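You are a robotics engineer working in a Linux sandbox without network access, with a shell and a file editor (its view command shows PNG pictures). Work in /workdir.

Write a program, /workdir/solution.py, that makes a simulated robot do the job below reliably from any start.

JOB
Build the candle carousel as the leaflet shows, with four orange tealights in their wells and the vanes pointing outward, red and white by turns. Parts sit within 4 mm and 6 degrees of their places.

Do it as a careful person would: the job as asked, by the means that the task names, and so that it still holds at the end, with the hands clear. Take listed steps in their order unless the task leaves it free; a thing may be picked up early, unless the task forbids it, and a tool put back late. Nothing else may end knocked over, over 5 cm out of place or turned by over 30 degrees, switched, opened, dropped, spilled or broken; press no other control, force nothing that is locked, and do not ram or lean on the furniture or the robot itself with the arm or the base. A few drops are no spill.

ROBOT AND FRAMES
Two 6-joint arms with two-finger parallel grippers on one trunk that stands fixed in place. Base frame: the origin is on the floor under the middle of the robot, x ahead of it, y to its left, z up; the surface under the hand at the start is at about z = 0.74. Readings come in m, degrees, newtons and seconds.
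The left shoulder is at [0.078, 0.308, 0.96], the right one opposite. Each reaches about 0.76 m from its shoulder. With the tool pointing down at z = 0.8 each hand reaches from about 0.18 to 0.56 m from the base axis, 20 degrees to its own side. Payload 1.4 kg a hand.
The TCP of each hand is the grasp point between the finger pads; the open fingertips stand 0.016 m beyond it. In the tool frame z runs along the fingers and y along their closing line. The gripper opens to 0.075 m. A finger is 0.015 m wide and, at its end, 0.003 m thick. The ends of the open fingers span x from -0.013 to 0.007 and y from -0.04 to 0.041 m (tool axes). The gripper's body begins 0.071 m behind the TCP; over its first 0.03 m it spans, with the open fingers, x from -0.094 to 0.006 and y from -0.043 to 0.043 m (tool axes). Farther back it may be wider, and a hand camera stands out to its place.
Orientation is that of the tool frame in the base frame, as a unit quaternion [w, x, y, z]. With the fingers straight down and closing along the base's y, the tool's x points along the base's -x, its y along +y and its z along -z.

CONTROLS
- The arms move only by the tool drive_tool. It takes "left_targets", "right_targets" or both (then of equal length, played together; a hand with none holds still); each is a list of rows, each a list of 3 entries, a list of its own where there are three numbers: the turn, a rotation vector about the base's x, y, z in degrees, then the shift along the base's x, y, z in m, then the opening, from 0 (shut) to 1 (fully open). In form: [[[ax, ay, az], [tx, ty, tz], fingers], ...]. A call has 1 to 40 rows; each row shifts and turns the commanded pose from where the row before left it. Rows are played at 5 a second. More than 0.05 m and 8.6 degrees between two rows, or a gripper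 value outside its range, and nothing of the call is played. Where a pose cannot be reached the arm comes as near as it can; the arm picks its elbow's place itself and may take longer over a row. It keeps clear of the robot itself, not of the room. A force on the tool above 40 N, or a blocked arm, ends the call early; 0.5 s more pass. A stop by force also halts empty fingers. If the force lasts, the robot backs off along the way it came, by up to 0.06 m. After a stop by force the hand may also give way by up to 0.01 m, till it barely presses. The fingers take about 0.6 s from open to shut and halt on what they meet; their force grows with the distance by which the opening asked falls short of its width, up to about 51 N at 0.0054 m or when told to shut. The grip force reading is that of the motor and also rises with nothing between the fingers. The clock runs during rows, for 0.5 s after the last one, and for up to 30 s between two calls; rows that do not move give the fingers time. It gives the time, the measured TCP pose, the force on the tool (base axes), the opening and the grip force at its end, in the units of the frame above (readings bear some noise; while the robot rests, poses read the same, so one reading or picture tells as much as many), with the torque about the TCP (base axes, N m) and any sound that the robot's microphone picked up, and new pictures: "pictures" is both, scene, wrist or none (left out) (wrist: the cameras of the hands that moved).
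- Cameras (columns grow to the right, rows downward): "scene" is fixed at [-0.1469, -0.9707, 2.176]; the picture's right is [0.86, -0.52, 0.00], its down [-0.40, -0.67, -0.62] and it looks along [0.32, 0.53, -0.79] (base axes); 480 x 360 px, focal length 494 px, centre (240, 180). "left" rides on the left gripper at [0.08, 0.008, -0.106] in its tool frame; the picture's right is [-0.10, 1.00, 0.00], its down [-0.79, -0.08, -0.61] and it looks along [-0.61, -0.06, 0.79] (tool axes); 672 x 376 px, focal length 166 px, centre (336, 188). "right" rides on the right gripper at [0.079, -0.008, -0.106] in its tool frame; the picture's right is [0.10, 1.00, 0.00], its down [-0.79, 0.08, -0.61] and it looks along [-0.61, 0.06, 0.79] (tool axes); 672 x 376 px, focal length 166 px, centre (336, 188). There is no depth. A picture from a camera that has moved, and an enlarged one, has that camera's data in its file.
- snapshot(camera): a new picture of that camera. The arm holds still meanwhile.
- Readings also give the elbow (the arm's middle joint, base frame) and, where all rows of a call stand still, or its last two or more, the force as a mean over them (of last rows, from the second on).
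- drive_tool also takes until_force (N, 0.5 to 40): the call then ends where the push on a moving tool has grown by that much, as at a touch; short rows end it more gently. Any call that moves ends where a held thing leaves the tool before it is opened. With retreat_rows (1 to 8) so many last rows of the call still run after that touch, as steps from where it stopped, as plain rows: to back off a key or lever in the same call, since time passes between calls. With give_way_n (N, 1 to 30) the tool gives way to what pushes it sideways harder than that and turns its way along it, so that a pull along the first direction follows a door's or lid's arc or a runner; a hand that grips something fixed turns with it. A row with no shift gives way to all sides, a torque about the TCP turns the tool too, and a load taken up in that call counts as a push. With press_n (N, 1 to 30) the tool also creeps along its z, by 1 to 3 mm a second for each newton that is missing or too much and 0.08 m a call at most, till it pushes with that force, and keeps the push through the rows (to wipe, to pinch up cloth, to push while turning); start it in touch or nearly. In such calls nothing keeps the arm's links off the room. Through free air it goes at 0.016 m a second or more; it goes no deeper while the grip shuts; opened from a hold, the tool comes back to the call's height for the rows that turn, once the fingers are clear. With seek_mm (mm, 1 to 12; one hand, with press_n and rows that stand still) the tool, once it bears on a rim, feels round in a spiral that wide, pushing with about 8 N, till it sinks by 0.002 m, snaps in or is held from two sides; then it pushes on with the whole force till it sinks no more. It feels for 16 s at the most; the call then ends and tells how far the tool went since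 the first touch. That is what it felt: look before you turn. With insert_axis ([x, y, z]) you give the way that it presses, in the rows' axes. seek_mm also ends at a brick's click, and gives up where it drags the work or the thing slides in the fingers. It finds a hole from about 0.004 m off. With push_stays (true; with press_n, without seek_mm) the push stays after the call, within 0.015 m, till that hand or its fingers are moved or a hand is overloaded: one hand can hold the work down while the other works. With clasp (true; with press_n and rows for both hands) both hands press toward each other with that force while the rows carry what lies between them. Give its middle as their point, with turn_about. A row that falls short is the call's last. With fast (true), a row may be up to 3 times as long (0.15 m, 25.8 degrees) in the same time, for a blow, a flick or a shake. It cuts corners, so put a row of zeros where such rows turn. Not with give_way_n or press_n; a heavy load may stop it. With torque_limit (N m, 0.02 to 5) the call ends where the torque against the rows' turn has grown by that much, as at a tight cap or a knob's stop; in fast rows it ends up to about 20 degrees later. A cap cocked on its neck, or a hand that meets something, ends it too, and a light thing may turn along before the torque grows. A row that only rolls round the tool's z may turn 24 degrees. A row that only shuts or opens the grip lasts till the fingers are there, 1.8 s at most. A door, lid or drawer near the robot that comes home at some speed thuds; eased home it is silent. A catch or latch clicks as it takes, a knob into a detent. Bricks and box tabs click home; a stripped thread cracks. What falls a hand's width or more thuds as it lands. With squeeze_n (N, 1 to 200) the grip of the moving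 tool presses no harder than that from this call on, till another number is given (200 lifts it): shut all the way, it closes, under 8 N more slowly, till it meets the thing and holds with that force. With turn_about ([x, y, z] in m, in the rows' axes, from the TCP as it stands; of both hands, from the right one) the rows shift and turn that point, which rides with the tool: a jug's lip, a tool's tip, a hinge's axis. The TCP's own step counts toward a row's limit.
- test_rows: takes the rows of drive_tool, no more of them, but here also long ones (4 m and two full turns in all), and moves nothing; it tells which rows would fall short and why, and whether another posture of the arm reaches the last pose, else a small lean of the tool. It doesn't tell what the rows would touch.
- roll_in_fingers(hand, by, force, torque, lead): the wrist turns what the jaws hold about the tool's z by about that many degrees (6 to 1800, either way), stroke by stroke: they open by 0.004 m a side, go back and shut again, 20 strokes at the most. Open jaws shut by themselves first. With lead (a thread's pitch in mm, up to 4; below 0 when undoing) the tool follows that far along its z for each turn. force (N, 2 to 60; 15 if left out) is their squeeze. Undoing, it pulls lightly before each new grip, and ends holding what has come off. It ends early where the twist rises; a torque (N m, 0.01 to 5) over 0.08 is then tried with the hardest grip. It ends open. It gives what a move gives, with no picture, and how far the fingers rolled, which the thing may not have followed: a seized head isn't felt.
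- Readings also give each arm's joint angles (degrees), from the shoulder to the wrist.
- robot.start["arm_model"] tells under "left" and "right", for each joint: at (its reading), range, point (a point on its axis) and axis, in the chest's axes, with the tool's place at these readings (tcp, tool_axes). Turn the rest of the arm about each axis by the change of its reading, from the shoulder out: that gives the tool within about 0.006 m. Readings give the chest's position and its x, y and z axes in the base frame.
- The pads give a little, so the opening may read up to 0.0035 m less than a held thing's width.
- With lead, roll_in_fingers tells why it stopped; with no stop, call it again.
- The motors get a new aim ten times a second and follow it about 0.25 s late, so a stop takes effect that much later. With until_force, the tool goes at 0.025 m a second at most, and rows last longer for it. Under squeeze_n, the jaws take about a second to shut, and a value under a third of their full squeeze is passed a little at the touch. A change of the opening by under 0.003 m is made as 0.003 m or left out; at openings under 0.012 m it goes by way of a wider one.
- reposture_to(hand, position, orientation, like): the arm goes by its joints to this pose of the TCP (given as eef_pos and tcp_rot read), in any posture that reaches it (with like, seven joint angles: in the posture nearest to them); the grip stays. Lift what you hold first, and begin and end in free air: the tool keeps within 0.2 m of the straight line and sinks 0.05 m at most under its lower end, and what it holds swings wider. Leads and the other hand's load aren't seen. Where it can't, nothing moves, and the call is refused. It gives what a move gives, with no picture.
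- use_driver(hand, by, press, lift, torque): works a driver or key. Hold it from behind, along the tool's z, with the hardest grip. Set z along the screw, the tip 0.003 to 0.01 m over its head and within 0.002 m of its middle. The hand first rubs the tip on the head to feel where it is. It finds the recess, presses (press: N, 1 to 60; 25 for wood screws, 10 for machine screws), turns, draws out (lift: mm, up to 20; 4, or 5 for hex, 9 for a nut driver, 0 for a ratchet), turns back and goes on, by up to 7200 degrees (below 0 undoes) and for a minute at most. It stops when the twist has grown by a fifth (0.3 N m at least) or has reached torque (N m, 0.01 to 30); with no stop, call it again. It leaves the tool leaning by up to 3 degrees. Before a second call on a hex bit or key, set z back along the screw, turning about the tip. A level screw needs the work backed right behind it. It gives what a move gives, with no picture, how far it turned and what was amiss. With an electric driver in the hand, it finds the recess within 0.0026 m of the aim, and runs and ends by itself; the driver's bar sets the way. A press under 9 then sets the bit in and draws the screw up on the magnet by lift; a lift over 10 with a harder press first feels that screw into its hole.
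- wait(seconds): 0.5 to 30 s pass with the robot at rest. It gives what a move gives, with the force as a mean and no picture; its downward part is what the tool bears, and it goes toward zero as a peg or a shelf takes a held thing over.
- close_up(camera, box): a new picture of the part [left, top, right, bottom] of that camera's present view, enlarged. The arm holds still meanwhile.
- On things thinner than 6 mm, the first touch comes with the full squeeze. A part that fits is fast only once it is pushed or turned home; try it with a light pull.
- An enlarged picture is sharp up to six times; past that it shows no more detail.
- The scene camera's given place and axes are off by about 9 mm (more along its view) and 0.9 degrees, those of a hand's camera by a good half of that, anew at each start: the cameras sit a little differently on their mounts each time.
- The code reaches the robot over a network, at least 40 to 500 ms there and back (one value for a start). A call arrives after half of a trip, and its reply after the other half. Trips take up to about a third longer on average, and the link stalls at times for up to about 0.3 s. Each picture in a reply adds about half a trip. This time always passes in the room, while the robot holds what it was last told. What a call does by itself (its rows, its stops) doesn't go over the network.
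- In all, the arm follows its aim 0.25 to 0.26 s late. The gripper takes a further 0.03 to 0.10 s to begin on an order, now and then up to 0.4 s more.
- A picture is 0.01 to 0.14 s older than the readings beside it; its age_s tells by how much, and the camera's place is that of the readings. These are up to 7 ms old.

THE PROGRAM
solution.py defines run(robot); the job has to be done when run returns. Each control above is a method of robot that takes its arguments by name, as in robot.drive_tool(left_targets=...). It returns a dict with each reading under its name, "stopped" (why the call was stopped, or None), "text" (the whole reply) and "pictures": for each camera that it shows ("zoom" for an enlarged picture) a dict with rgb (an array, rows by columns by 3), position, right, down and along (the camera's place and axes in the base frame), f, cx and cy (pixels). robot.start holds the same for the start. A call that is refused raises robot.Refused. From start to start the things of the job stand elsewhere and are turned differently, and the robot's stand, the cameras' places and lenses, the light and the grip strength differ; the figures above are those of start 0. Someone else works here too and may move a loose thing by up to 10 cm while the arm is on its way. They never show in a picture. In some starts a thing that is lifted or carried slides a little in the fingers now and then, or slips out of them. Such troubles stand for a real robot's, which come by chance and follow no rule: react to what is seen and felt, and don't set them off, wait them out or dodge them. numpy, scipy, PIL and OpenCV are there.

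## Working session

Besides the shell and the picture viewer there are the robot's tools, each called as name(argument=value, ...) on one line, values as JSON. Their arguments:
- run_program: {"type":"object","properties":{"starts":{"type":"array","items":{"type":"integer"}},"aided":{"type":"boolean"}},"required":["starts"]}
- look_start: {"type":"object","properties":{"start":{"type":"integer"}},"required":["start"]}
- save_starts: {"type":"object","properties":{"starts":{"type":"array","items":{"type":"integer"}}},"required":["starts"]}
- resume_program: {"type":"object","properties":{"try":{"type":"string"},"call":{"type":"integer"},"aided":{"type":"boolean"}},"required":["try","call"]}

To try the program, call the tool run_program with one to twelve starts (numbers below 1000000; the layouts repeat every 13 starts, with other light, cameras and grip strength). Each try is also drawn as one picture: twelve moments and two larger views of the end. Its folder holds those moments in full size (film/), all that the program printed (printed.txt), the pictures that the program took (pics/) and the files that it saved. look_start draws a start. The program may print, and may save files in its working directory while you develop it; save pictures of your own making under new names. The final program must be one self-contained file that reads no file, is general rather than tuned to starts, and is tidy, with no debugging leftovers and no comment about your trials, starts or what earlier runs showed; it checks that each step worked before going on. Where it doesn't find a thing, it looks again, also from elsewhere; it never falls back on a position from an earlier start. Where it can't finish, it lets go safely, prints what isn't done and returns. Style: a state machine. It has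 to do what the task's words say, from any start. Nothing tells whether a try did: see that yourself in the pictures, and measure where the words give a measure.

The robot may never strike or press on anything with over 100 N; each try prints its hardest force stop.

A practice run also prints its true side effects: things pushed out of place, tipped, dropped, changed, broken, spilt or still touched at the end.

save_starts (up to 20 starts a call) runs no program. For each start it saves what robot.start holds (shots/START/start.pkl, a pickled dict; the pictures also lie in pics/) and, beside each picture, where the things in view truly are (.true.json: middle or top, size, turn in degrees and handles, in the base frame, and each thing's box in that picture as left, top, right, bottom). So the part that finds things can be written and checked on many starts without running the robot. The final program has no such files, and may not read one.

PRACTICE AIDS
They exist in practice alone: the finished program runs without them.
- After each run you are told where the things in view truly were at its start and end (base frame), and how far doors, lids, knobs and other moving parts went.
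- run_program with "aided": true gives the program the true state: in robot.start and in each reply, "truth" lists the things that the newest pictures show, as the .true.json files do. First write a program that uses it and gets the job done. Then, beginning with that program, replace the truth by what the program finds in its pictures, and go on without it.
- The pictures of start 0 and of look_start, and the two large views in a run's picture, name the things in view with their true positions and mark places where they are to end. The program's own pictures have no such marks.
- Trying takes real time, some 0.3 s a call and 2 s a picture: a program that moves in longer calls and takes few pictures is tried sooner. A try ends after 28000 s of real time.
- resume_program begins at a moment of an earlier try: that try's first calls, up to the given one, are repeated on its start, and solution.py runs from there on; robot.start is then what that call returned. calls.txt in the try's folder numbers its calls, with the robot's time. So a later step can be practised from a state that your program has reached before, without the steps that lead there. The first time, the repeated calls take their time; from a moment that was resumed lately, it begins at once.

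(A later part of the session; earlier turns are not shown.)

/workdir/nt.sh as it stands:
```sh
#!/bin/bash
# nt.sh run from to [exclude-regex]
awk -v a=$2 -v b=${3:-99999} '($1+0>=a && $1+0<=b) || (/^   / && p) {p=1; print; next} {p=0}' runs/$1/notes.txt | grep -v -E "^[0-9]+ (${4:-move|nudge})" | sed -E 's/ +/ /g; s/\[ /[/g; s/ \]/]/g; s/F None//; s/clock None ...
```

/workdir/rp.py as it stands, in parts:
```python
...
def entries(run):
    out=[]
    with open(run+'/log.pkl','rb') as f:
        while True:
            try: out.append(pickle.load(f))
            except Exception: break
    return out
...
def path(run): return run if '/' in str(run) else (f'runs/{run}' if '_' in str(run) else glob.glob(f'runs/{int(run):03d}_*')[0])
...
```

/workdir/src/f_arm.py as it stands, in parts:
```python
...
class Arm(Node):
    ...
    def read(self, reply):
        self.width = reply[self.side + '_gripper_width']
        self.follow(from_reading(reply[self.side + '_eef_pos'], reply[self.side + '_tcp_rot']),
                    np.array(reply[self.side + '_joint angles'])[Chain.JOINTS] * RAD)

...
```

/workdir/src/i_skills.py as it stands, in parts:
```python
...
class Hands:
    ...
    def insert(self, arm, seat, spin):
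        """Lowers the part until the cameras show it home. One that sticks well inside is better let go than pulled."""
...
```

```bash
cd /workdir && W=170 ./nt.sh 029_start1304 262 272 "before|nudge|steer" | cut -c1-170; cat > tmp/sp.py <<'EOF'
import sys,glob; sys.path.insert(0,'/workdir')
from rp import *
for r in sorted(glob.glob('runs/02[79]_*')):
    N=open(r+'/notes.txt').read().splitlines()
    g=[l for l in N if 'grasp' in l and 'spindle' in l]
    e=[l for l in N if 'seated spindle' in l]
    if not g: continue
    n=int(g[0].split()[0]); side=g[0].split()[2]; L={x[0]:x[3] for x in entries(r)}
    def z(k):
        for j in range(k,0,-1):
            t=L[j].get('truth'); t=t.get('things',[]) if isinstance(t,dict) else t
            c=[x for x in t or [] if x['name']=='spindle']
            if c: return c[0]['centre'][2]
    k=next(j for j in range(n+2,n+6) if L[j].get('pictures'))
    print(r[5:],n,'hand rose',round((L[k-1][side+'_eef_pos'][2]-L[n+1][side+'_eef_pos'][2])*1e3,1),'spindle rose',round((z(k)-0.826)*1e3),e[0].split('[')[1] if e else '', g[0].split('G')[1])
EOF
./py tmp/sp.py
```

```text
262 move left [-6.96 -0.92 16.9 -1.55 -18.85 -66.1] [0.11 0.21 -0.25 0.11 1.08 1.05]
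263 measure left spindle ok sup 0.98 shown 1.22 r 0.17 [1.08 -1.49 1.28 0.78 0.05 -0.05]
264 move left [0.5 2.9 -0.89 -2.35 -0.18 -0.83] [-0.04 0.24 -0.5 -0.46 -0.07 -0.14]
265 measure left spindle ok sup 0.98 shown 1.22 r 0.15 [0.41 2.08 -0.66 -0.02 -0.07 0.14]
265 surprise 26
266 move left [0.01 2.27 -1. -0.82 0.04 -0.06] [0.09 -0.04 0.1 -0.27 0.04 0.07]
266 grasp left spindle err(tool) [0.31 0.57 -0.2 0. 0.16 0.] q [-21.23 47.76 74.2 31.94 88.61 -1.53] G [-3.87 -0.68 80.81] [0.49 0.09 -0.87]
267 width 5.6 6.0
268 move left [0.01 -2.14 -4.39 6.55 0.01 0.02] [0.15 0.06 -0.08 0.28 0.11 0.08]
269 measure left spindle board ok sup 0.97 shown 2.89 r 0.18 [-0.72 -0.05 -1.45 0.14 0.11 0.03]
271 measure left spindle ok sup 0.95 shown 0.78 r 0.14 [-2.56 -0.6 -0.55 -0.32 1.79 -0.06]
271 state CARRY spindle  real 738 cpu 24
271 carry 0.0 fit
271 state FIT spindle  real 738 cpu 24
272 move left [44.35 -22.28 39.12 -26.22 0.77 1.92] [-0.03 0.13 0.03 0.16 0.02 -0.07]
027_start13 304 hand rose 33.1 spindle rose 34 1.14 1.63]   [-4.81  0.85 80.04] [ 0.63 -0.11 -0.77]
027_start15 336 hand rose 34.7 spindle rose 22 0.79 0.09]   [-3.7  -1.35 80.81] [ 0.47  0.17 -0.87]
027_start16 252 hand rose 32.1 spindle rose 32 1.09 1.53]   [-4.81 -0.85 80.04] [ 0.63  0.11 -0.77]
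027_start17 296 hand rose 32.9 spindle rose 33 0.58 1.72]   [-3.7  -1.35 80.81] [ 0.47  0.17 -0.87]
027_start21 268 hand rose 33.9 spindle rose 34 0.2  1.36]   [-3.7  -1.35 80.81] [ 0.47  0.17 -0.87]
027_start23 290 hand rose 33.7 spindle rose 33 0.88 1.42]   [-3.87 -0.68 80.81] [ 0.49  0.09 -0.87]
027_start24 298 hand rose 33.0 spindle rose 33 0.6  1.42]   [-4.88  0.   80.04] [ 0.64  0.   -0.77]
027_start25 254 hand rose 33.8 spindle rose 33 1.28 1.53]   [-4.88  0.   80.04] [ 0.64  0.   -0.77]
029_start1301 266 hand rose 33.5 spindle rose 33 1.01 1.2 ]   [-4.88  0.   80.04] [ 0.64  0.   -0.77]
029_start1302 268 hand rose 34.8 spindle rose 34 0.63 1.07]   [-3.87 -0.68 80.81] [ 0.49  0.09 -0.87]
029_start1303 281 hand rose 31.7 spindle rose 30 1.21 1.6 ]   [-4.59 -1.67 80.04] [ 0.6   0.22 -0.77]
029_start1304 266 hand rose 34.5 spindle rose 23 5.24 1.74]   [-3.87 -0.68 80.81] [ 0.49  0.09 -0.87]
029_start1305 283 hand rose 33.9 spindle rose 34 0.82 1.01]   [-3.87 -0.68 80.81] [ 0.49  0.09 -0.87]
029_start1306 238 hand rose 33.3 spindle rose 33 0.58 1.24]   [-3.7  -1.35 80.81] [ 0.47  0.17 -0.87]
029_start1307 372 hand rose 9.2 spindle rose 8 0.96 1.71]   [ 4.88 -0.   80.04] [-0.64  0.   -0.77]
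029_start1309 239 hand rose 32.5 spindle rose 32 1.14 0.07]   [-3.87 -0.68 80.81] [ 0.49  0.09 -0.87]
029_start1310 271 hand rose 32.6 spindle rose 33 0.45 1.58]   [-3.87 -0.68 80.81] [ 0.49  0.09 -0.87]
029_start1311 252 hand rose 31.1 spindle rose 31 1.02 1.51]   [-4.88  0.   80.04] [ 0.64  0.   -0.77]
029_start1312 286 hand rose 32.6 spindle rose 32 1.65 1.49]   [-4.81  0.85 80.04] [ 0.63 -0.11 -0.77]
```

```bash
cd /workdir && ./py rp.py 029_start1304 276,277,354,356 over >/dev/null; ./py -c "
import cv2; i=cv2.imread('/workdir/tmp/m.png'); cv2.imwrite('/workdir/tmp/m.png',cv2.resize(i,None,fx=0.85,fy=0.85,interpolation=cv2.INTER_AREA))"
```

```text
(no output)
```

View /workdir/tmp/m.png

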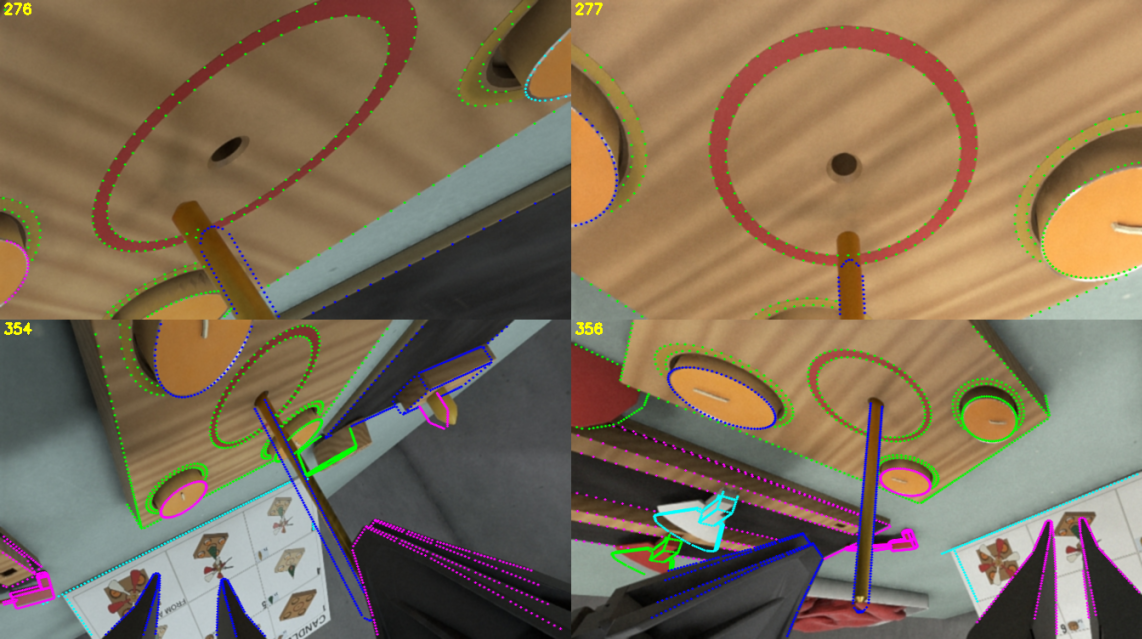

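```bash
cd /workdir && ls && wc -l src/*.py && cat src/i_skills.py
```

```text
build.py
dev.py
exp
nt.sh
pics
py
rp.py
runs
shots
solution.py
src
start0
tmp
tools_montage.py
   186 src/a_geom.py
   156 src/b_shapes.py
   242 src/c_sight.py
   105 src/d_grips.py
   155 src/d_parts.py
   118 src/e_belief.py
   267 src/f_arm.py
   229 src/g_scene.py
   482 src/h_plan.py
   407 src/i_skills.py
   324 src/j_job.py
  2671 total


# ---------------------------------------------------------------- what the hands can do

def tolerances(shift, turn, R=np.eye(3)):
    """Weights for an error in pose, from how much of it (mm, degrees) can be borne along the axes of R."""
    return np.linalg.inv(np.sqrt(doubt(shift, turn))) @ np.kron(np.eye(2), R.T)


def about(point, origin, covariance):
    """A covariance that is given at a point, restated at a frame's origin."""
    return carry(origin - point) @ covariance @ carry(origin - point).T


class Hands:
    """The skills of both arms."""

    def __init__(self, robot):
        self.robot, self.scene = robot, Scene(robot)

    def room(self, arm):
        other = arm.partner
        return Room(self.scene, arm, (other.q, other.width))

    def travel(self, arm, q):
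        if np.isnan(q).any():
            raise Setback(f'the {arm.side} arm cannot reach')
        if np.abs(q - arm.q).max() > 1 * RAD:
            arm.move(self.room(arm).route(q, arm.width, arm.load), 0.03 if arm.held else 0.04)

    def park(self, arm):
        q = arm.solve(home_pose(arm))[0]
        if np.abs(q - arm.q).max() > 8 * RAD:
            self.travel(arm, q)

    def face(self, arm, point, distance, rate, sights):
        self.travel(arm, vantage(self.scene, arm, point, distance, rate, sights))

    def nearer_arm(self, point):
        return min(self.scene.arms, key=lambda arm: np.linalg.norm(point - arm.shoulder))

    def sight_fingers(self, arm, width):
        """Measures where the fingers are in their camera's view."""
        arm.fingers(width)
        shape = jaws_shape(arm.width / MM)
        tips = apply(arm.T, [(x, y * arm.width / 2, z) for y in (1, -1) for x, z in ((6e-3, FINGERTIP), (6e-3, -0.03))])
        return self.scene.measure(arm, arm.look(tips, 0.02), arm, shape, 0.6)

    def calibrate(self, arm):
        """Looks at the base in very different postures, and at the fingers, to learn the arm's flaws."""
        scene, postures, sighted, widths = self.scene, [arm.q], 0, [0.03, 0.05, 0.075]

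        def novelty(ways, q):
            unlike = np.linalg.norm((q[:, None] - np.array(postures)) * (1, 1, 1, 1, 1.2, 0.6), axis=2).min(1)
            return from_above(55)(ways, q) - 3 * np.minimum(unlike, 0.6 + 0.15 * sighted)

        for _ in range(12):
            self.face(arm, scene.base.middle, 0.26, novelty, [scene.base.sight()])
            postures.append(arm.q)
            sighted += scene.sight_base(arm, scene.look(arm, scene.base, scene.base.corners))
            if widths and self.sight_fingers(arm, widths[-1]):
                widths.pop()
            if sighted >= 6 and not widths:
                break
        if sighted < 4 or len(widths) > 2:
            raise Setback(f'the {arm.side} camera does not make out the base or the fingers')

    def search_spot(self, point, half, ways=(), anywhere=False):
        """Searches a square of the table for all that is missing, from another side than the ways; gives its own."""
        scene, arm = self.scene, self.nearer_arm(point)
        zone = np.array([(x, y, 0) for x in (-1, 0, 1) for y in (-1, 0, 1)]) * half + (*point[:2], TABLE + 0.03)
        self.park(arm.partner)
        self.face(arm, zone[4], 0.08 + 1.6 * half, from_above(62, ways, 35), [(zone, None)])
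        view = arm.look(zone, 0.01)
        for thing in scene.of_kind(*FLAT):
            if thing.known:
                scene.measure(arm, view, thing, thing.shape, 0.65)
        scene.scan(arm, view, anywhere=anywhere)
        return unit(zone[4] - view.eye)

    def inspect(self, arm, thing):
        """Looks at a loose thing from near by and from two sides; tells whether it is there.
        Where the picture suits another pose better than the one believed, that one is taken."""
        scene, views = self.scene, []
        for _ in range(4):
            ways = [unit(thing.middle - view.eye) for view in views]
            self.face(arm, thing.middle, 0.14 + 0.7 * thing.shape.radius, from_above(52, ways), [thing.sight()])
            view = scene.look(arm, thing, thing.corners, 0.02)
            followed = bool(views) and scene.track(arm, view, thing, doubt(3, 5))
            both = [view] + (views[-2:] + [view]) * bool(views)
            mark = scene.judge(thing, thing.T, [view], doubt(1, 1))[0] if followed else 0
            guesses = [thing.T] + scene.guesses(view, thing, apply(thing.T, thing.kind.heart))
            best, T = highest(scene.judge(thing, T, both) for T in guesses)
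            note('inspect', thing.kind.name, round(mark, 2), round(best, 2))
            if max(mark, best) < 0.7 * thing.kind.mark:
                return False
            if best > mark + 0.03:
                mark, T = best, thing.kind.nearest(T, thing.T)
                thing.reset(T, None, doubt(2, 3) if views else scene.first_doubt(thing.kind, view, T))
                followed = scene.measure(arm, view, thing, thing.shape)
            views.append(view)
            if followed and len(views) > 1 and mark > thing.kind.mark - 0.02 * len(views):
                scene.settle(thing)
                return True
        return False

    def look_round(self, arm, part):
        """Makes sure of a part's rack and of the loose things near it; those that have gone are no longer known."""
        scene, balls = self.scene, self.room(arm).balls
        near = [t for t in scene.loose() if t.known and t is not part and np.linalg.norm(t.middle - part.middle) < 0.13]
        view = arm.look(np.vstack([t.corners for t in near])) if near else None
        for thing in near:
            points, _ = thing.sight()
            in_view = view.inside(view.project(points)[0]).all()
            if in_view and hidden_share(scene, arm, arm.T, balls, points, thing) < 0.25:
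                thing.known = scene.track(arm, view, thing, doubt(3, 6))
        if board := scene.rack_of(part):
            scene.track(arm, arm.look(board.corners), board, doubt((8, 8, 0.1), (0.05, 0.05, 3)))

    def reach_in(self, arm, part, grip, opening, guide, slack):
        """Brings the open fingers to a grip on the part, with the camera on the guide: the part or what bears it."""
        arm.fingers(opening)
        self.travel(arm, arm.solve(backed(part.T @ grip.G, STANDOFF))[0])
        for distance in (0.014, 0):
            if not self.scene.track(arm, self.scene.look(arm, guide, guide.corners), guide, slack):
                raise Setback(f'the {guide.kind.name} is not where it was')
            arm.glide(backed(part.T @ grip.G, distance))
        for _ in range(6):
            if not arm.nudge(arm.T[:3, 3], gap(arm.T, part.T @ grip.G), tolerances((1.2, 1.5, 1), 2.5, arm.T[:3, :3])):
                break

    def take(self, arm, part, grip, squeeze):
        """Shuts the fingers on the part."""
        self.reach_in(arm, part, grip, grip.wide, part, doubt(2, 3))
        note('grasp', arm, part, grip)
        arm.fingers(0, squeeze)
        note('width', round(arm.width / MM, 1), round(grip.width / MM, 1))
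        if not grip.fits(arm.width):
            arm.fingers(grip.wide)
            part.loosen(doubt(4, 8))
            raise Setback(f'the fingers missed the {part.kind.name}')

    def own(self, arm, part, grip):
        """From now on the part rides in the hand, centred and squared by the pads."""
        part.attach(arm)
        pinch = apply(part.local @ grip.G, (0, 0, FINGERTIP - 0.004))
        across = grip.G[:3, 1]
        if grip.askew and (arm.width < 0.0095 or (arm.width < 0.0122 and abs(across[2]) > 0.8)):
            across = np.sign(across) * (EY if arm.width < 0.0095 else EZ)
        local = turn_about(pinch, swing(part.local[:3, :3] @ across, EY)) @ part.local
        local = shifted(local, -pinch[1] * EY)
        covariance = doubt(2, 10) if grip.askew else doubt((1.2, 0.4, 1.2), (1.2, 3, 1.2))
        part.reset(local, arm, about(pinch, local[:3, 3], covariance))
        arm.held, arm.grip = part, grip

    def feel_held(self, arm):
        if not arm.grip.fits(arm.width):
            raise Setback(f'the {arm.held.kind.name} is no longer in the grip')

    def sight_held(self, arm, view, holder, tries=20):
        """Measures the part in the holder's hand, which may have slid in the fingers; more tries search farther."""
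        part = holder.held
        slide = doubt(3, 15) if holder.grip.askew else doubt((4, 0.6, 4), (3, 10, 3))
        return self.scene.track(arm, view, part, about(FINGERTIP * EZ, part.local[:3, 3], slide * tries / 20), tries)

    def check_held(self, arm):
        """After a move: the part is still in the hand, and where. If need be, the other camera comes to look."""
        scene, part, helper = self.scene, arm.held, arm.partner
        self.feel_held(arm)
        part.loosen(about(FINGERTIP * EZ, part.local[:3, 3], doubt((0.4, 0.1, 0.4), (0.3, 0.8, 0.3))))
        view = scene.look(arm, part, part.corners, 0.012)
        if self.sight_held(arm, view, arm) or self.sight_held(arm, view, arm, 80):
            return
        self.face(helper, part.middle, 0.18, from_above(30, [unit(part.middle - view.eye)]), [part.sight()])
        if not self.sight_held(helper, scene.look(helper, part, part.corners, 0.03), arm, 120):
            raise Vanished(f'the {part.kind.name} does not show in the hand')

    def lies_still(self, arm, board):
        """Whether the board shows where it was, to the arm's camera or else to the other one."""
        for eye in (arm, arm.partner):
            if eye is not arm:
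                self.face(eye, board.middle, 0.28, from_above(45), [board.sight()])
            if self.scene.measure(eye, eye.look(board.corners), board, board.shape, 0.68):
                return True
        return False

    def pick_up(self, arm, part, grip):
        """Takes the part and lifts it. Out of a rack it is drawn with a light grip, which does not wedge it
        in its hole; if the rack comes along all the same, both are set down again."""
        board = self.scene.rack_of(part)
        self.take(arm, part, grip, 8 if board else part.kind.squeeze)
        self.own(arm, part, grip)
        low = arm.T
        arm.glide(shifted(low, STANDOFF * EZ), 0.006, wholly=False)
        if board and not self.lies_still(arm, board):
            arm.glide(low, 0.005)
            self.let_go(arm)
            board.known = False
            raise Setback(f'the {part.kind.name} sticks in its rack')
        if board:
            arm.fingers(0, part.kind.squeeze)
        self.check_held(arm)

    def push(self, part):
        """Pushes a part with shut fingers to where it should be easier to take."""
        arm, A, way, T = push_for(self.scene, part)
        note('push', arm.side, A[:3, 3], A[:3, 2], way, gap(part.T, T) / np.repeat([MM, RAD], 3))
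        self.park(arm.partner)
        self.reach_in(arm, part, Grip(inv(part.T) @ A, SHUT), SHUT, part, doubt(2, 3))
        part.reset(T, None, doubt((8, 8, 2), (8, 8, 20)))
        arm.glide(shifted(arm.T, way), 0.005, wholly=False)
        arm.glide(shifted(backed(arm.T, STANDOFF), -0.1 * way), wholly=False)

    def pass_on(self, giver, grip, meeting):
        """Hands the held part to the other arm."""
        taker, part = giver.partner, giver.held
        self.park(taker)
        self.travel(giver, giver.solve(meeting)[0])
        self.check_held(giver)
        self.take(taker, part, grip, part.kind.squeeze)
        giver.fingers(giver.grip.loose)
        self.own(taker, part, grip)
        giver.held = None
        giver.withdraw()
        self.park(giver)
        self.check_held(taker)

    def sight_host(self, arm, view, host):
        if host in self.scene.of_kind(*PLAY):
            return self.scene.track(arm, view, host, PLAY[host.kind])
        return self.scene.measure(arm, view, host, host.shape)

    def watch(self, arm, holder, seat):
        """One picture of the held part at its seat; tells whether both were made out."""
        scene, part, host = self.scene, holder.held, seat.host
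        near = [p for p in part.corners if np.linalg.norm(p - seat.mouth) < 0.13]
        view = scene.look(arm, host, [*near, *(seat.mouth + 0.035 * np.vstack([np.eye(3), -np.eye(3)]))])
        found = self.sight_host(arm, view, host)
        if self.sight_held(arm, view, holder) and found:
            return True
        if host.kind is BASE and not found:
            scene.sight_base(arm, scene.look(arm, host, host.corners, 0.08))
        return False

    def steer(self, arm, seat, spin, height, weights, enough=0.0):
        """One step that takes the held part toward that height over its seated pose, unless it is near enough
        or no step would help; tells whether one was taken."""
        part, (T, slant) = arm.held, seat.course(arm, arm.q, height)
        tip, shear = apply(part.T, seat.tip), np.eye(6)
        shear[:2, 2] = -slant[:2]
        step = carry(tip - part.T[:3, 3]) @ gap(part.T, T @ spin)
        note('steer', round((height - seat.depth) / MM), shear @ step / np.repeat([MM, RAD], 3))
        return np.linalg.norm(weights @ shear @ step) > enough and arm.nudge(tip, step, weights @ shear)

    def line_up(self, arm, seat, spin):
        """Brings the part's tip to just over the mouth of its seat. One camera alone is unsure of depth,
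        so the other arm's camera watches from the side."""
        part, helper = arm.held, arm.partner
        self.park(helper)
        q, grip = arm.q, spin @ inv(part.local)
        for _ in range(2):
            q = arm.solve(seat.course(arm, q, seat.depth + HOVER)[0] @ grip)[0]
        self.travel(arm, q)
        self.check_held(arm)
        self.watch(arm, arm, seat)
        weights = tolerances((seat.leeway, seat.leeway, 2), (1.1, 1.1, 2 if part.kind in VANES else 30))
        ways, seen, height = [unit(seat.mouth - arm.camera.T[:3, 3])], False, 0.006
        for enough in np.linspace(0.9, 2.1, 10):
            if not seen:
                sights = [thing.sight(seat.mouth) for thing in (part, seat.host)]
                self.face(helper, seat.mouth + 0.008 * EZ, 0.15, from_above(30, ways[:1], 75, ways[1:]), sights)
                ways.append(unit(seat.mouth - helper.camera.T[:3, 3]))
            seen = self.watch(helper, arm, seat)
            self.watch(arm, arm, seat)
            if self.off_axis(seat, part) > 0.025:
                raise Setback(f'the place for the {part.kind.name} is not where it was')
            steps, goal = 0, seat.depth + height
            while seen and steps < 9 and self.steer(arm, seat, spin, goal, weights, 0.5 if steps else enough):
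                steps += 1
            if steps:
                arm.relax()
            elif seen and height < 0.006:
                return
            height = 0.004 if seen else height
        raise Setback(f'the {part.kind.name} cannot be lined up with its place')

    def height_over(self, seat, part):
        return (apply(inv(seat.T) @ part.T, seat.tip) - seat.tip)[2]

    def off_axis(self, seat, part):
        return np.linalg.norm(apply(inv(seat.T) @ part.T, seat.tip)[:2])

    def lower(self, arm, seat, spin):
        """Lowers the lined-up part into its seat, till it is home or goes no farther."""
        part, stalls = arm.held, 0
        note('enter', arm, part, seat)
        while stalls < 4 and self.height_over(seat, part) > seat.fall + 0.0005:
            height = self.height_over(seat, part)
            inside = seat.depth - height
            goal = max(min(height - 0.8 * min(inside, 0.025), seat.depth) - 0.003, seat.fall - 0.0015)
            leeway = max(seat.leeway, 1.2 * (inside > 0.002))
            shifts = (leeway, leeway, 0.7 + 0.15 * np.clip(goal, 0, max(inside, 0)) / MM)
            self.steer(arm, seat, spin, goal, tolerances(shifts, (1.4, 1.4, 3 if part.kind in VANES else 30)))
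            self.feel_held(arm)
            stalls += self.height_over(seat, part) > 0.7 * height + 0.3 * goal
        note('pushed', arm, part, seat)
        arm.relax()

    def insert(self, arm, seat, spin):
        """Lowers the part until the cameras show it home. One that sticks well inside is better let go than pulled."""
        part = arm.held
        for _ in range(3):
            self.lower(arm, seat, spin)
            if seat.host.kind in PLAY:
                seat.host.loosen(PLAY[seat.host.kind] / 4)
            for eye in (arm.partner, arm):
                self.watch(eye, arm, seat)
            note('pushed', arm, part, seat)
            height = self.height_over(seat, part)
            if height < min(seat.fall + 0.0018, seat.depth - 0.0015):
                return
            if height > seat.depth - 0.0015:
                break
        if height > seat.depth - 0.006:
            raise Setback(f'the {part.kind.name} does not go in')

    def let_go(self, arm, host=None):
        part, arm.held = arm.held, None
        part.attach(host)
        part.loosen(doubt(1.5, 3))
        arm.fingers(arm.grip.loose)
        arm.withdraw()

    def lay_down(self, arm):
        self.park(arm.partner)
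        T = resting_place(self.scene, arm)
        self.travel(arm, arm.solve(shifted(T, STANDOFF * EZ))[0])
        arm.glide(T, 0.005)
        self.let_go(arm)

    def sits(self, seat, part):
        """Whether the part is believed to be in its seat, within the play that it has there."""
        shift = np.linalg.norm(apply(part.T, seat.tip) - apply(seat.T, seat.tip))
        turn = part.kind.turn_between(part.T, seat.T) if part.kind in VANES else angle(part.T[:3, 2], seat.T[:3, 2])
        note('seated', part, seat, (shift / MM, turn / RAD))
        return shift < (0.0035 if part.kind is TREE else 0.0028) and turn < 5.5 * RAD

    def confirm(self, seat, part):
        """Looks whether a part sits in its seat: first from where the hands are, then from other sides."""
        scene, ways = self.scene, []
        for attempt in range(3):
            seen = 0
            for arm in scene.arms:
                if attempt:
                    rate, sights = from_above(40, ways[-1:], 60, ways[:-1]), [part.sight(), seat.host.sight(seat.mouth)]
                    with contextlib.suppress(Setback):
                        self.face(arm, part.middle, 0.13 + 0.7 * part.shape.radius, rate, sights)
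                view = scene.look(arm, part, [*part.corners, *(seat.mouth + 0.04 * np.vstack([np.eye(3), -np.eye(3)]))])
                ways.append(unit(part.middle - view.eye))
                self.sight_host(arm, view, seat.host)
                seen += scene.track(arm, view, part, doubt(2, 5))
            if seen and self.sits(seat, part):
                return True
            if not seen and part.kind in VANES:
                self.sight_rotor(self.scene.arms[attempt % 2], seat.host)
        return False

    def sight_carousel(self, arm):
        """Looks afresh where the base stands, and at the shaky parts on it."""
        scene, base = self.scene, self.scene.base
        self.face(arm, base.middle, 0.28, from_above(42), [base.sight()])
        scene.sight_base(arm, scene.look(arm, base, base.corners, 0.06))
        for thing in scene.of_kind(*PLAY):
            if thing.seat:
                upright = pose(frame(EZ, thing.local[:3, 0]), thing.seat.local[:3, 3])
                thing.reset(upright, thing.parent, PLAY[thing.kind])
                if thing.kind is HUB:
                    self.sight_rotor(arm, thing)

    def sight_rotor(self, arm, hub):
        """Finds how the hub is turned: roughly from its vanes, then from its sockets."""
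        scene, vanes = self.scene, [t for t in self.scene.of_kind(*VANES) if t.parent is hub]
        rim = np.array([hub.T[:3, 3] + 0.105 * heading(a) for a in np.arange(12) * math.pi / 6])
        self.face(arm, hub.T[:3, 3], 0.19, from_above(55), [(rim, None), hub.sight()])
        view, masks = arm.look(rim), [(jaws(a.width).pieces + PALM.pieces[:2], a.T) for a in scene.arms]

        def agreement(spin):
            with hub.supposed(hub.spun(spin)):
                return sum(likeness(view, vane.kind, vane.T, masks) for vane in vanes) - 0.03 * abs(spin)

        spin = max(np.arange(-180, 180, 4) * RAD, key=agreement)
        note('rotor', round(spin / RAD), round(agreement(spin), 2), len(vanes))
        hub.local = hub.spun(spin)
        hub.loosen(PLAY[HUB])
        if not self.sight_host(arm, view, hub):
            raise Setback('the hub is not made out')

    def turn_hub(self, hub, turn):
        """Straddles a seated vane with open fingers and swings the hub round by it, as far as the arm can."""
        arm, vane, grip, reach = fork_for(self.scene, hub, turn)
        note('fork', arm.side, round(turn / RAD), round(reach / RAD))
        self.park(arm.partner)
        self.reach_in(arm, vane, grip, grip.loose, hub, PLAY[HUB])
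        arm.move(list(arm.solve(swept(vane.T @ grip.G, hub, reach)[1][1:])[0]), 0.008)
        hub.local = hub.spun(reach - np.sign(reach) * 5 * RAD)
        arm.withdraw()
        self.sight_rotor(arm, hub)
```

```bash
cd /workdir && cat src/j_job.py
```

```text
# ---------------------------------------------------------------- the job, as a state machine

def seats_of(scene):
    """All places, in the leaflet's order of steps."""
    base, spindle, hub = (scene.of_kind(kind)[0] for kind in (BASE, SPINDLE, HUB))
    return [[Seat(TEALIGHT, base, well, 0, 6.2, 0.6, 3) for well in WELLS],
            [Seat(SPINDLE, base, (0, 0, 0), 0, 20, 1.0, 0.5)],
            [Seat(TREE, spindle, (0, 0, 150), 0, 130, 1.3, 1.5)],
            [Seat(HUB, spindle, (0, 0, 150), -30, 17, 1.0, 0.5)],
            [Seat(kind, hub, SOCKET_RADIUS * heading(a), -13.5, 13.5, 0.7, turn=a)
             for kind, a in zip(VANES * 3, SOCKETS)],
            [Seat(FINIAL, hub, (0, 0, 0), -10, 10, 0.9)]]


class Job(Hands):
    """Each state is a method that gives the next state, or None at the end."""

    MOST_SETBACKS, MOST_IN_A_ROW = 60, 14
    ROUNDS = [(depth, limit) for limit in (1.8, 3.3, 4.5, 6.5, 7.5, 9, 12, 99)
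              for depth in range(3) if limit > 1.5 + 2 * depth]

    def __init__(self, robot):
        super().__init__(robot)
        self.steps, self.hub = seats_of(self.scene), self.scene.of_kind(HUB)[0]
        self.uncalibrated = list(self.scene.arms)
        self.arm = self.part = self.seats = self.seat = self.spin = self.turn = self.trouble = None
        self.shunned, self.last_seen = {thing: [] for thing in self.scene.things}, {}
        self.setbacks = self.in_a_row = self.with_this_grip = self.reviews = 0

    def run(self, state):
        while state:
            note('state', self, state)
            try:
                state = state()
            except (Setback, self.robot.Refused) as trouble:
                note('setback', trouble)
                self.trouble, self.setbacks, self.in_a_row = trouble, self.setbacks + 1, self.in_a_row + 1
                hopeless = self.setbacks > self.MOST_SETBACKS or self.in_a_row > self.MOST_IN_A_ROW
                state = self.finish if hopeless else self.recover

    def open_seats(self, kind=None):
        """The empty places of the first step that isn't done."""
        for step in self.steps:
            if not all(seat.part for seat in step):
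                return [seat for seat in step if not seat.part and kind in (None, seat.kind)]
        return []

    def spots(self, thing):
        """Squares of the table in which to look for a thing, the likeliest first.
        Each has its middle, half its size, and whether things off the boards count too."""
        base = self.scene.base.middle
        if thing.kind is LEAFLET:
            yield from [(base + (0.2, 0, 0), 0.18, False)] * 2
            return
        if thing in self.last_seen:
            yield from [(self.last_seen[thing], half, True) for half in (0.13, 0.07, 0.17)]
        quarters = [(x, y, 0.11) for x in (-0.11, 0.11) for y in (-0.08, 0.08)]
        for x, y, half in [(0, 0, 0.17), *quarters, (0, 0, 0.17)]:
            yield self.scene.beside_base(thing.kind) + (x, y, 0), half, self.scene.surveyed
        if thing.kind not in FLAT:
            side = np.sign(self.scene.beside_base(thing.kind)[1] - base[1])
            for y, x in itertools.product((0, 0.22, 0.44, -0.22, -0.44), (0.35, 0.57)):
                yield np.array([x, base[1] + y * side, TABLE]), 0.12, True

    def search(self, thing):
        ways = {}
        for point, half, anywhere in self.spots(thing):
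            if not thing.known:
                with contextlib.suppress(Setback):
                    ways.setdefault(half, []).append(self.search_spot(point, half, ways.get(half, [])[-1:], anywhere))

    def lose(self, thing):
        thing.attach(None)
        thing.known, self.last_seen[thing] = False, np.array([*thing.middle[:2], TABLE])

    def get_bearings(self):
        """Finds the base, and learns on it how each arm and its camera truly stand."""
        scene, arm = self.scene, self.uncalibrated[0]
        for each in sorted(scene.arms, key=lambda a: -a.sign * a.T[1, 3]):
            self.park(each)
        lookout = (0.33, (0.25, 0.15, 0.33)[self.in_a_row % 3] * arm.sign, 1.06)
        self.travel(arm, arm.solve(pose(frame(-EZ, -EX) @ rot(-EY * 15 * RAD), lookout))[0])
        whole = arm.view(self.robot.snapshot(camera=arm.side)['pictures'][arm.side])
        arm.cast = whole.table_cast(WORK_AREA[130:300, 80:170])
        view = arm.look([(x, y * arm.sign, TABLE) for x in (0.33, 0.62) for y in (-0.2, 0.3)], 0)
        if scene.base.known:
            scene.sight_base(arm, view)
        else:
            scene.scan(arm, view, [BASE])
        if not scene.base.known:
            raise Setback('the base is not found')
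        self.calibrate(arm)
        self.uncalibrated.pop(0)
        return self.get_bearings if self.uncalibrated else self.survey

    def survey(self):
        scene = self.scene
        for thing in sorted(scene.things, key=lambda t: t.kind is LEAFLET):
            self.search(thing)
        note('missing', [t.kind.name for t in scene.things if not t.known])
        note('things', scene)
        scene.surveyed = True
        return self.choose

    def best_plan(self, parts, rounds):
        """The part, the seat and the turn of the hub of the first plan that is good enough, or None.
        Each round gives a number of hand-overs and a limit to the cost. The wells are filled from the far side,
        as the hand leans over the near ones."""
        shoulder = self.nearer_arm(parts[0].middle).shoulder
        seats = sorted(self.open_seats(), key=lambda seat: -np.linalg.norm(seat.mouth - shoulder))
        angles = [0]
        if seats[0].kind in VANES:
            angles = [0, 60] if len(seats) == 6 else sorted(range(-150, 181, 30), key=abs)

        @functools.lru_cache(maxsize=None)
        def planner(part, _turn):
            return Planner(self.scene, part, self.shunned[part])

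        @functools.lru_cache(maxsize=None)
        def cost(depth, turn, seat, part):
            with self.hub.supposed(self.hub.spun(turn * RAD)):
                plan = part.kind is seat.kind and planner(part, turn).toward([seat]).pick(depth)
            return plan[0] - 0.5 * (turn == 0) + RANDOM.uniform(0, 0.7 * self.in_a_row) if plan else np.inf

        for (depth, limit), turn, seat, part in itertools.product(rounds, angles, seats, parts):
            if cost(depth, turn, seat, part) < limit:
                note('plan', part.kind.name, depth, round(cost(depth, turn, seat, part), 2), turn)
                return part, seat, turn * RAD
        return None

    def choose(self):
        """Settles on the next part: one that needs no hand-over, if there is such a one."""
        scene, seats = self.scene, self.open_seats()
        if not seats:
            return self.review
        needed = [t for t in scene.loose() if t.kind in [seat.kind for seat in seats]]
        for thing in scene.of_kind(*BOARDS) * bool(self.in_a_row) + needed:
            self.search(thing)
        loose = sorted((t for t in needed if t.known), key=lambda t: (len(self.shunned[t]), t.middle[0]))
        if not loose:
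            self.in_a_row += 4
            raise Setback(f'the {needed[0].kind.name} is not found')
        plan = not self.in_a_row and len(loose) > 1 and self.best_plan(loose, self.ROUNDS[:2])
        self.part = plan[0] if plan else loose[0]
        return self.locate

    def locate(self):
        """Takes a close look at the part and at what lies round it."""
        part, arm = self.part, self.nearer_arm(self.part.middle)
        self.park(arm.partner)
        if not self.inspect(arm, part):
            self.lose(part)
            raise Setback(f'the {part.kind.name} is not where it was')
        note('things', self.scene, part)
        known = [t for t in self.scene.loose() if t.known]
        self.look_round(arm, part)
        for thing in known:
            if not thing.known:
                note('gone', thing.kind.name)
                self.lose(thing)
                self.search(thing)
        return self.plan

    def plan(self):
        """Settles on the part's seat, and on how the hub is to stand for it."""
        plan = self.best_plan([self.part], self.ROUNDS)
        if not plan:
            return self.dislodge
        self.seats, self.turn = [plan[1]], plan[2]
        return self.turn_rotor if self.turn else self.pick

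    def dislodge(self):
        """A part that offers no grip is first left for later; then it is pushed to another place."""
        self.shunned[self.part].append(np.eye(4))
        if len(self.shunned[self.part]) > 1:
            self.push(self.part)
        raise Setback(f'the {self.part.kind.name} offers no grip where it lies')

    def turn_rotor(self):
        """Turns the hub; while it has no vanes, it is enough to count its sockets from another one."""
        hub = self.hub
        goal = hub.spun(self.turn)
        if len(self.open_seats()) == 6:
            hub.local = goal
        for _ in range(4):
            turn = gap(hub.local, goal)[5]
            if abs(turn) > 18 * RAD:
                self.turn_hub(hub, turn)
        return self.pick

    def pick(self):
        part = self.part
        planner = Planner(self.scene, part, self.shunned[part])
        for self.seats in (self.seats, self.open_seats(part.kind)):
            plan = cheapest(planner.toward(self.seats).pick)
            if plan:
                break
        else:
            raise Setback(f'no grip is found for the {part.kind.name}')
        _, self.arm, grip = plan
        self.shunned[part].append(grip.source.G)
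        self.with_this_grip = 0
        self.park(self.arm.partner)
        self.pick_up(self.arm, part, grip)
        return self.carry

    def carry(self):
        """Goes to the seat if the grip will do for that; else passes the part to the other hand."""
        arm, part = self.arm, self.part
        square = arm.grip.askew and abs(part.local[1, 1]) > 0.99
        held = Grip(inv(part.local), min(arm.grip.width, arm.width + 0.003), good=arm.grip.good or square)
        planner = Planner(self.scene, part).toward(self.seats)

        def plan_for(depth):
            if depth:
                return planner.hand_over(arm, held, depth)
            cost, j = planner.fittings(arm, [held], 2.5).best(0)
            return (cost, None, planner.places[j]) if held.good and cost < np.inf else None

        plan = cheapest(plan_for)
        if not plan and self.seats != self.open_seats(part.kind):
            self.seats = self.open_seats(part.kind)
            return self.carry
        if not plan:
            return self.put_aside
        note('carry', round(plan[0], 2), 'hand over' if plan[1] else 'fit')
        if not plan[1]:
            self.seat, self.spin = plan[2]
            return self.fit
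        self.pass_on(arm, *plan[1:])
        self.arm, self.with_this_grip = arm.partner, self.with_this_grip + 0.5
        return self.carry if self.with_this_grip < 4 else self.put_aside

    def put_aside(self):
        """Lays the part down, so as to take it up in a better way."""
        self.lay_down(self.arm)
        raise Setback(f'the {self.part.kind.name} had to be laid down')

    def fit(self):
        self.line_up(self.arm, self.seat, self.spin)
        self.insert(self.arm, self.seat, self.spin)
        self.let_go(self.arm, self.seat.host)
        return self.check

    def check(self):
        part, seat = self.part, self.seat
        seat.part = part.seat = None
        if not self.confirm(seat, part):
            part.attach(None)
            raise Setback(f'the {part.kind.name} does not sit in its place')
        seat.part, part.seat = part, seat
        self.in_a_row = 0
        return self.review if self.reviews and not self.open_seats() else self.choose

    def review(self):
        """Looks the whole carousel over; what is not clearly in its place gets a closer check."""
        scene, ways = self.scene, []
        self.reviews += 1
        unsure = [seat for step in self.steps for seat in step if seat.kind not in (SPINDLE, HUB)]
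        middle = (self.hub.middle + scene.base.middle) / 2
        for arm, elevation in zip(scene.arms * 2, (55, 55, 30, 30)):
            if unsure:
                self.park(arm.partner)
                self.face(arm, middle, 0.25, from_above(elevation, ways, 40), [seat.part.sight() for seat in unsure])
                view = arm.look(np.vstack([seat.part.corners for seat in unsure] + [self.hub.corners]), 0.015)
                ways.append(unit(middle - view.eye))
                scene.sight_base(arm, view)
                self.sight_host(arm, view, self.hub)
                unsure = [seat for seat in unsure
                          if not (scene.track(arm, view, seat.part, doubt(1, 2)) and self.sits(seat, seat.part))]
        note('unsure', [s.kind.name for s in unsure])
        if unsure and self.reviews < 4:
            self.seat, self.part = unsure[0], unsure[0].part
            return self.check
        return self.finish

    def recover(self):
        """After a setback: finds out what the hands have, draws them clear, and takes the job up again."""
        scene, part = self.scene, self.part
        for arm in scene.arms:
            arm.relax()
        holder = next((arm for arm in scene.arms if arm.held), None)
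        vanished = holder and isinstance(self.trouble, Vanished) and holder.width < 0.003
        if vanished or (holder and not holder.grip.fits(holder.width)):
            holder.held = None
            self.lose(part)
            holder.fingers(holder.grip.loose)
        for arm in scene.arms:
            if not arm.held and self.room(arm).slack(arm.q, arm.width) < 0.004:
                with contextlib.suppress(Setback):
                    arm.withdraw()
        if holder and holder.held:
            self.arm, self.with_this_grip = holder, self.with_this_grip + 1
            if self.seat and self.seat.kind is part.kind and self.off_axis(self.seat, part) < 0.02:
                rise = self.seat.depth + HOVER - self.height_over(self.seat, part)
                holder.glide(shifted(holder.T, np.clip(rise, 0.002, 0.16) * self.seat.T[:3, 2]), 0.006, wholly=False)
            if self.in_a_row % 3 == 2:
                self.sight_carousel(holder.partner)
            return self.carry if self.with_this_grip < 4 else self.put_aside
        if self.uncalibrated or not scene.surveyed:
            return self.get_bearings if self.uncalibrated else self.survey
        eye = scene.arms[self.in_a_row % 2]
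        if self.in_a_row % 3 == 2:
            self.park(eye.partner)
            self.sight_carousel(eye)
        elif self.in_a_row % 3 == 1 and any(vane.seat for vane in scene.of_kind(*VANES)):
            self.sight_rotor(eye, self.hub)
        return self.check if part and part.parent and not part.seat else self.choose

    def finish(self):
        """Lays down what is still held, takes the hands away, and tells what isn't done."""
        for arm in sorted(self.scene.arms, key=lambda arm: not arm.held):
            for step in [self.lay_down] * bool(arm.held) + [self.park]:
                with contextlib.suppress(Setback, self.robot.Refused):
                    step(arm)
        missing = [seat.kind.name for step in self.steps for seat in step if not seat.part]
        print(f'Not in place: {", ".join(missing)} ({self.trouble}).' if missing else 'The carousel is built.')


def run(robot):
    job = Job(robot)
    job.run(job.get_bearings)
```

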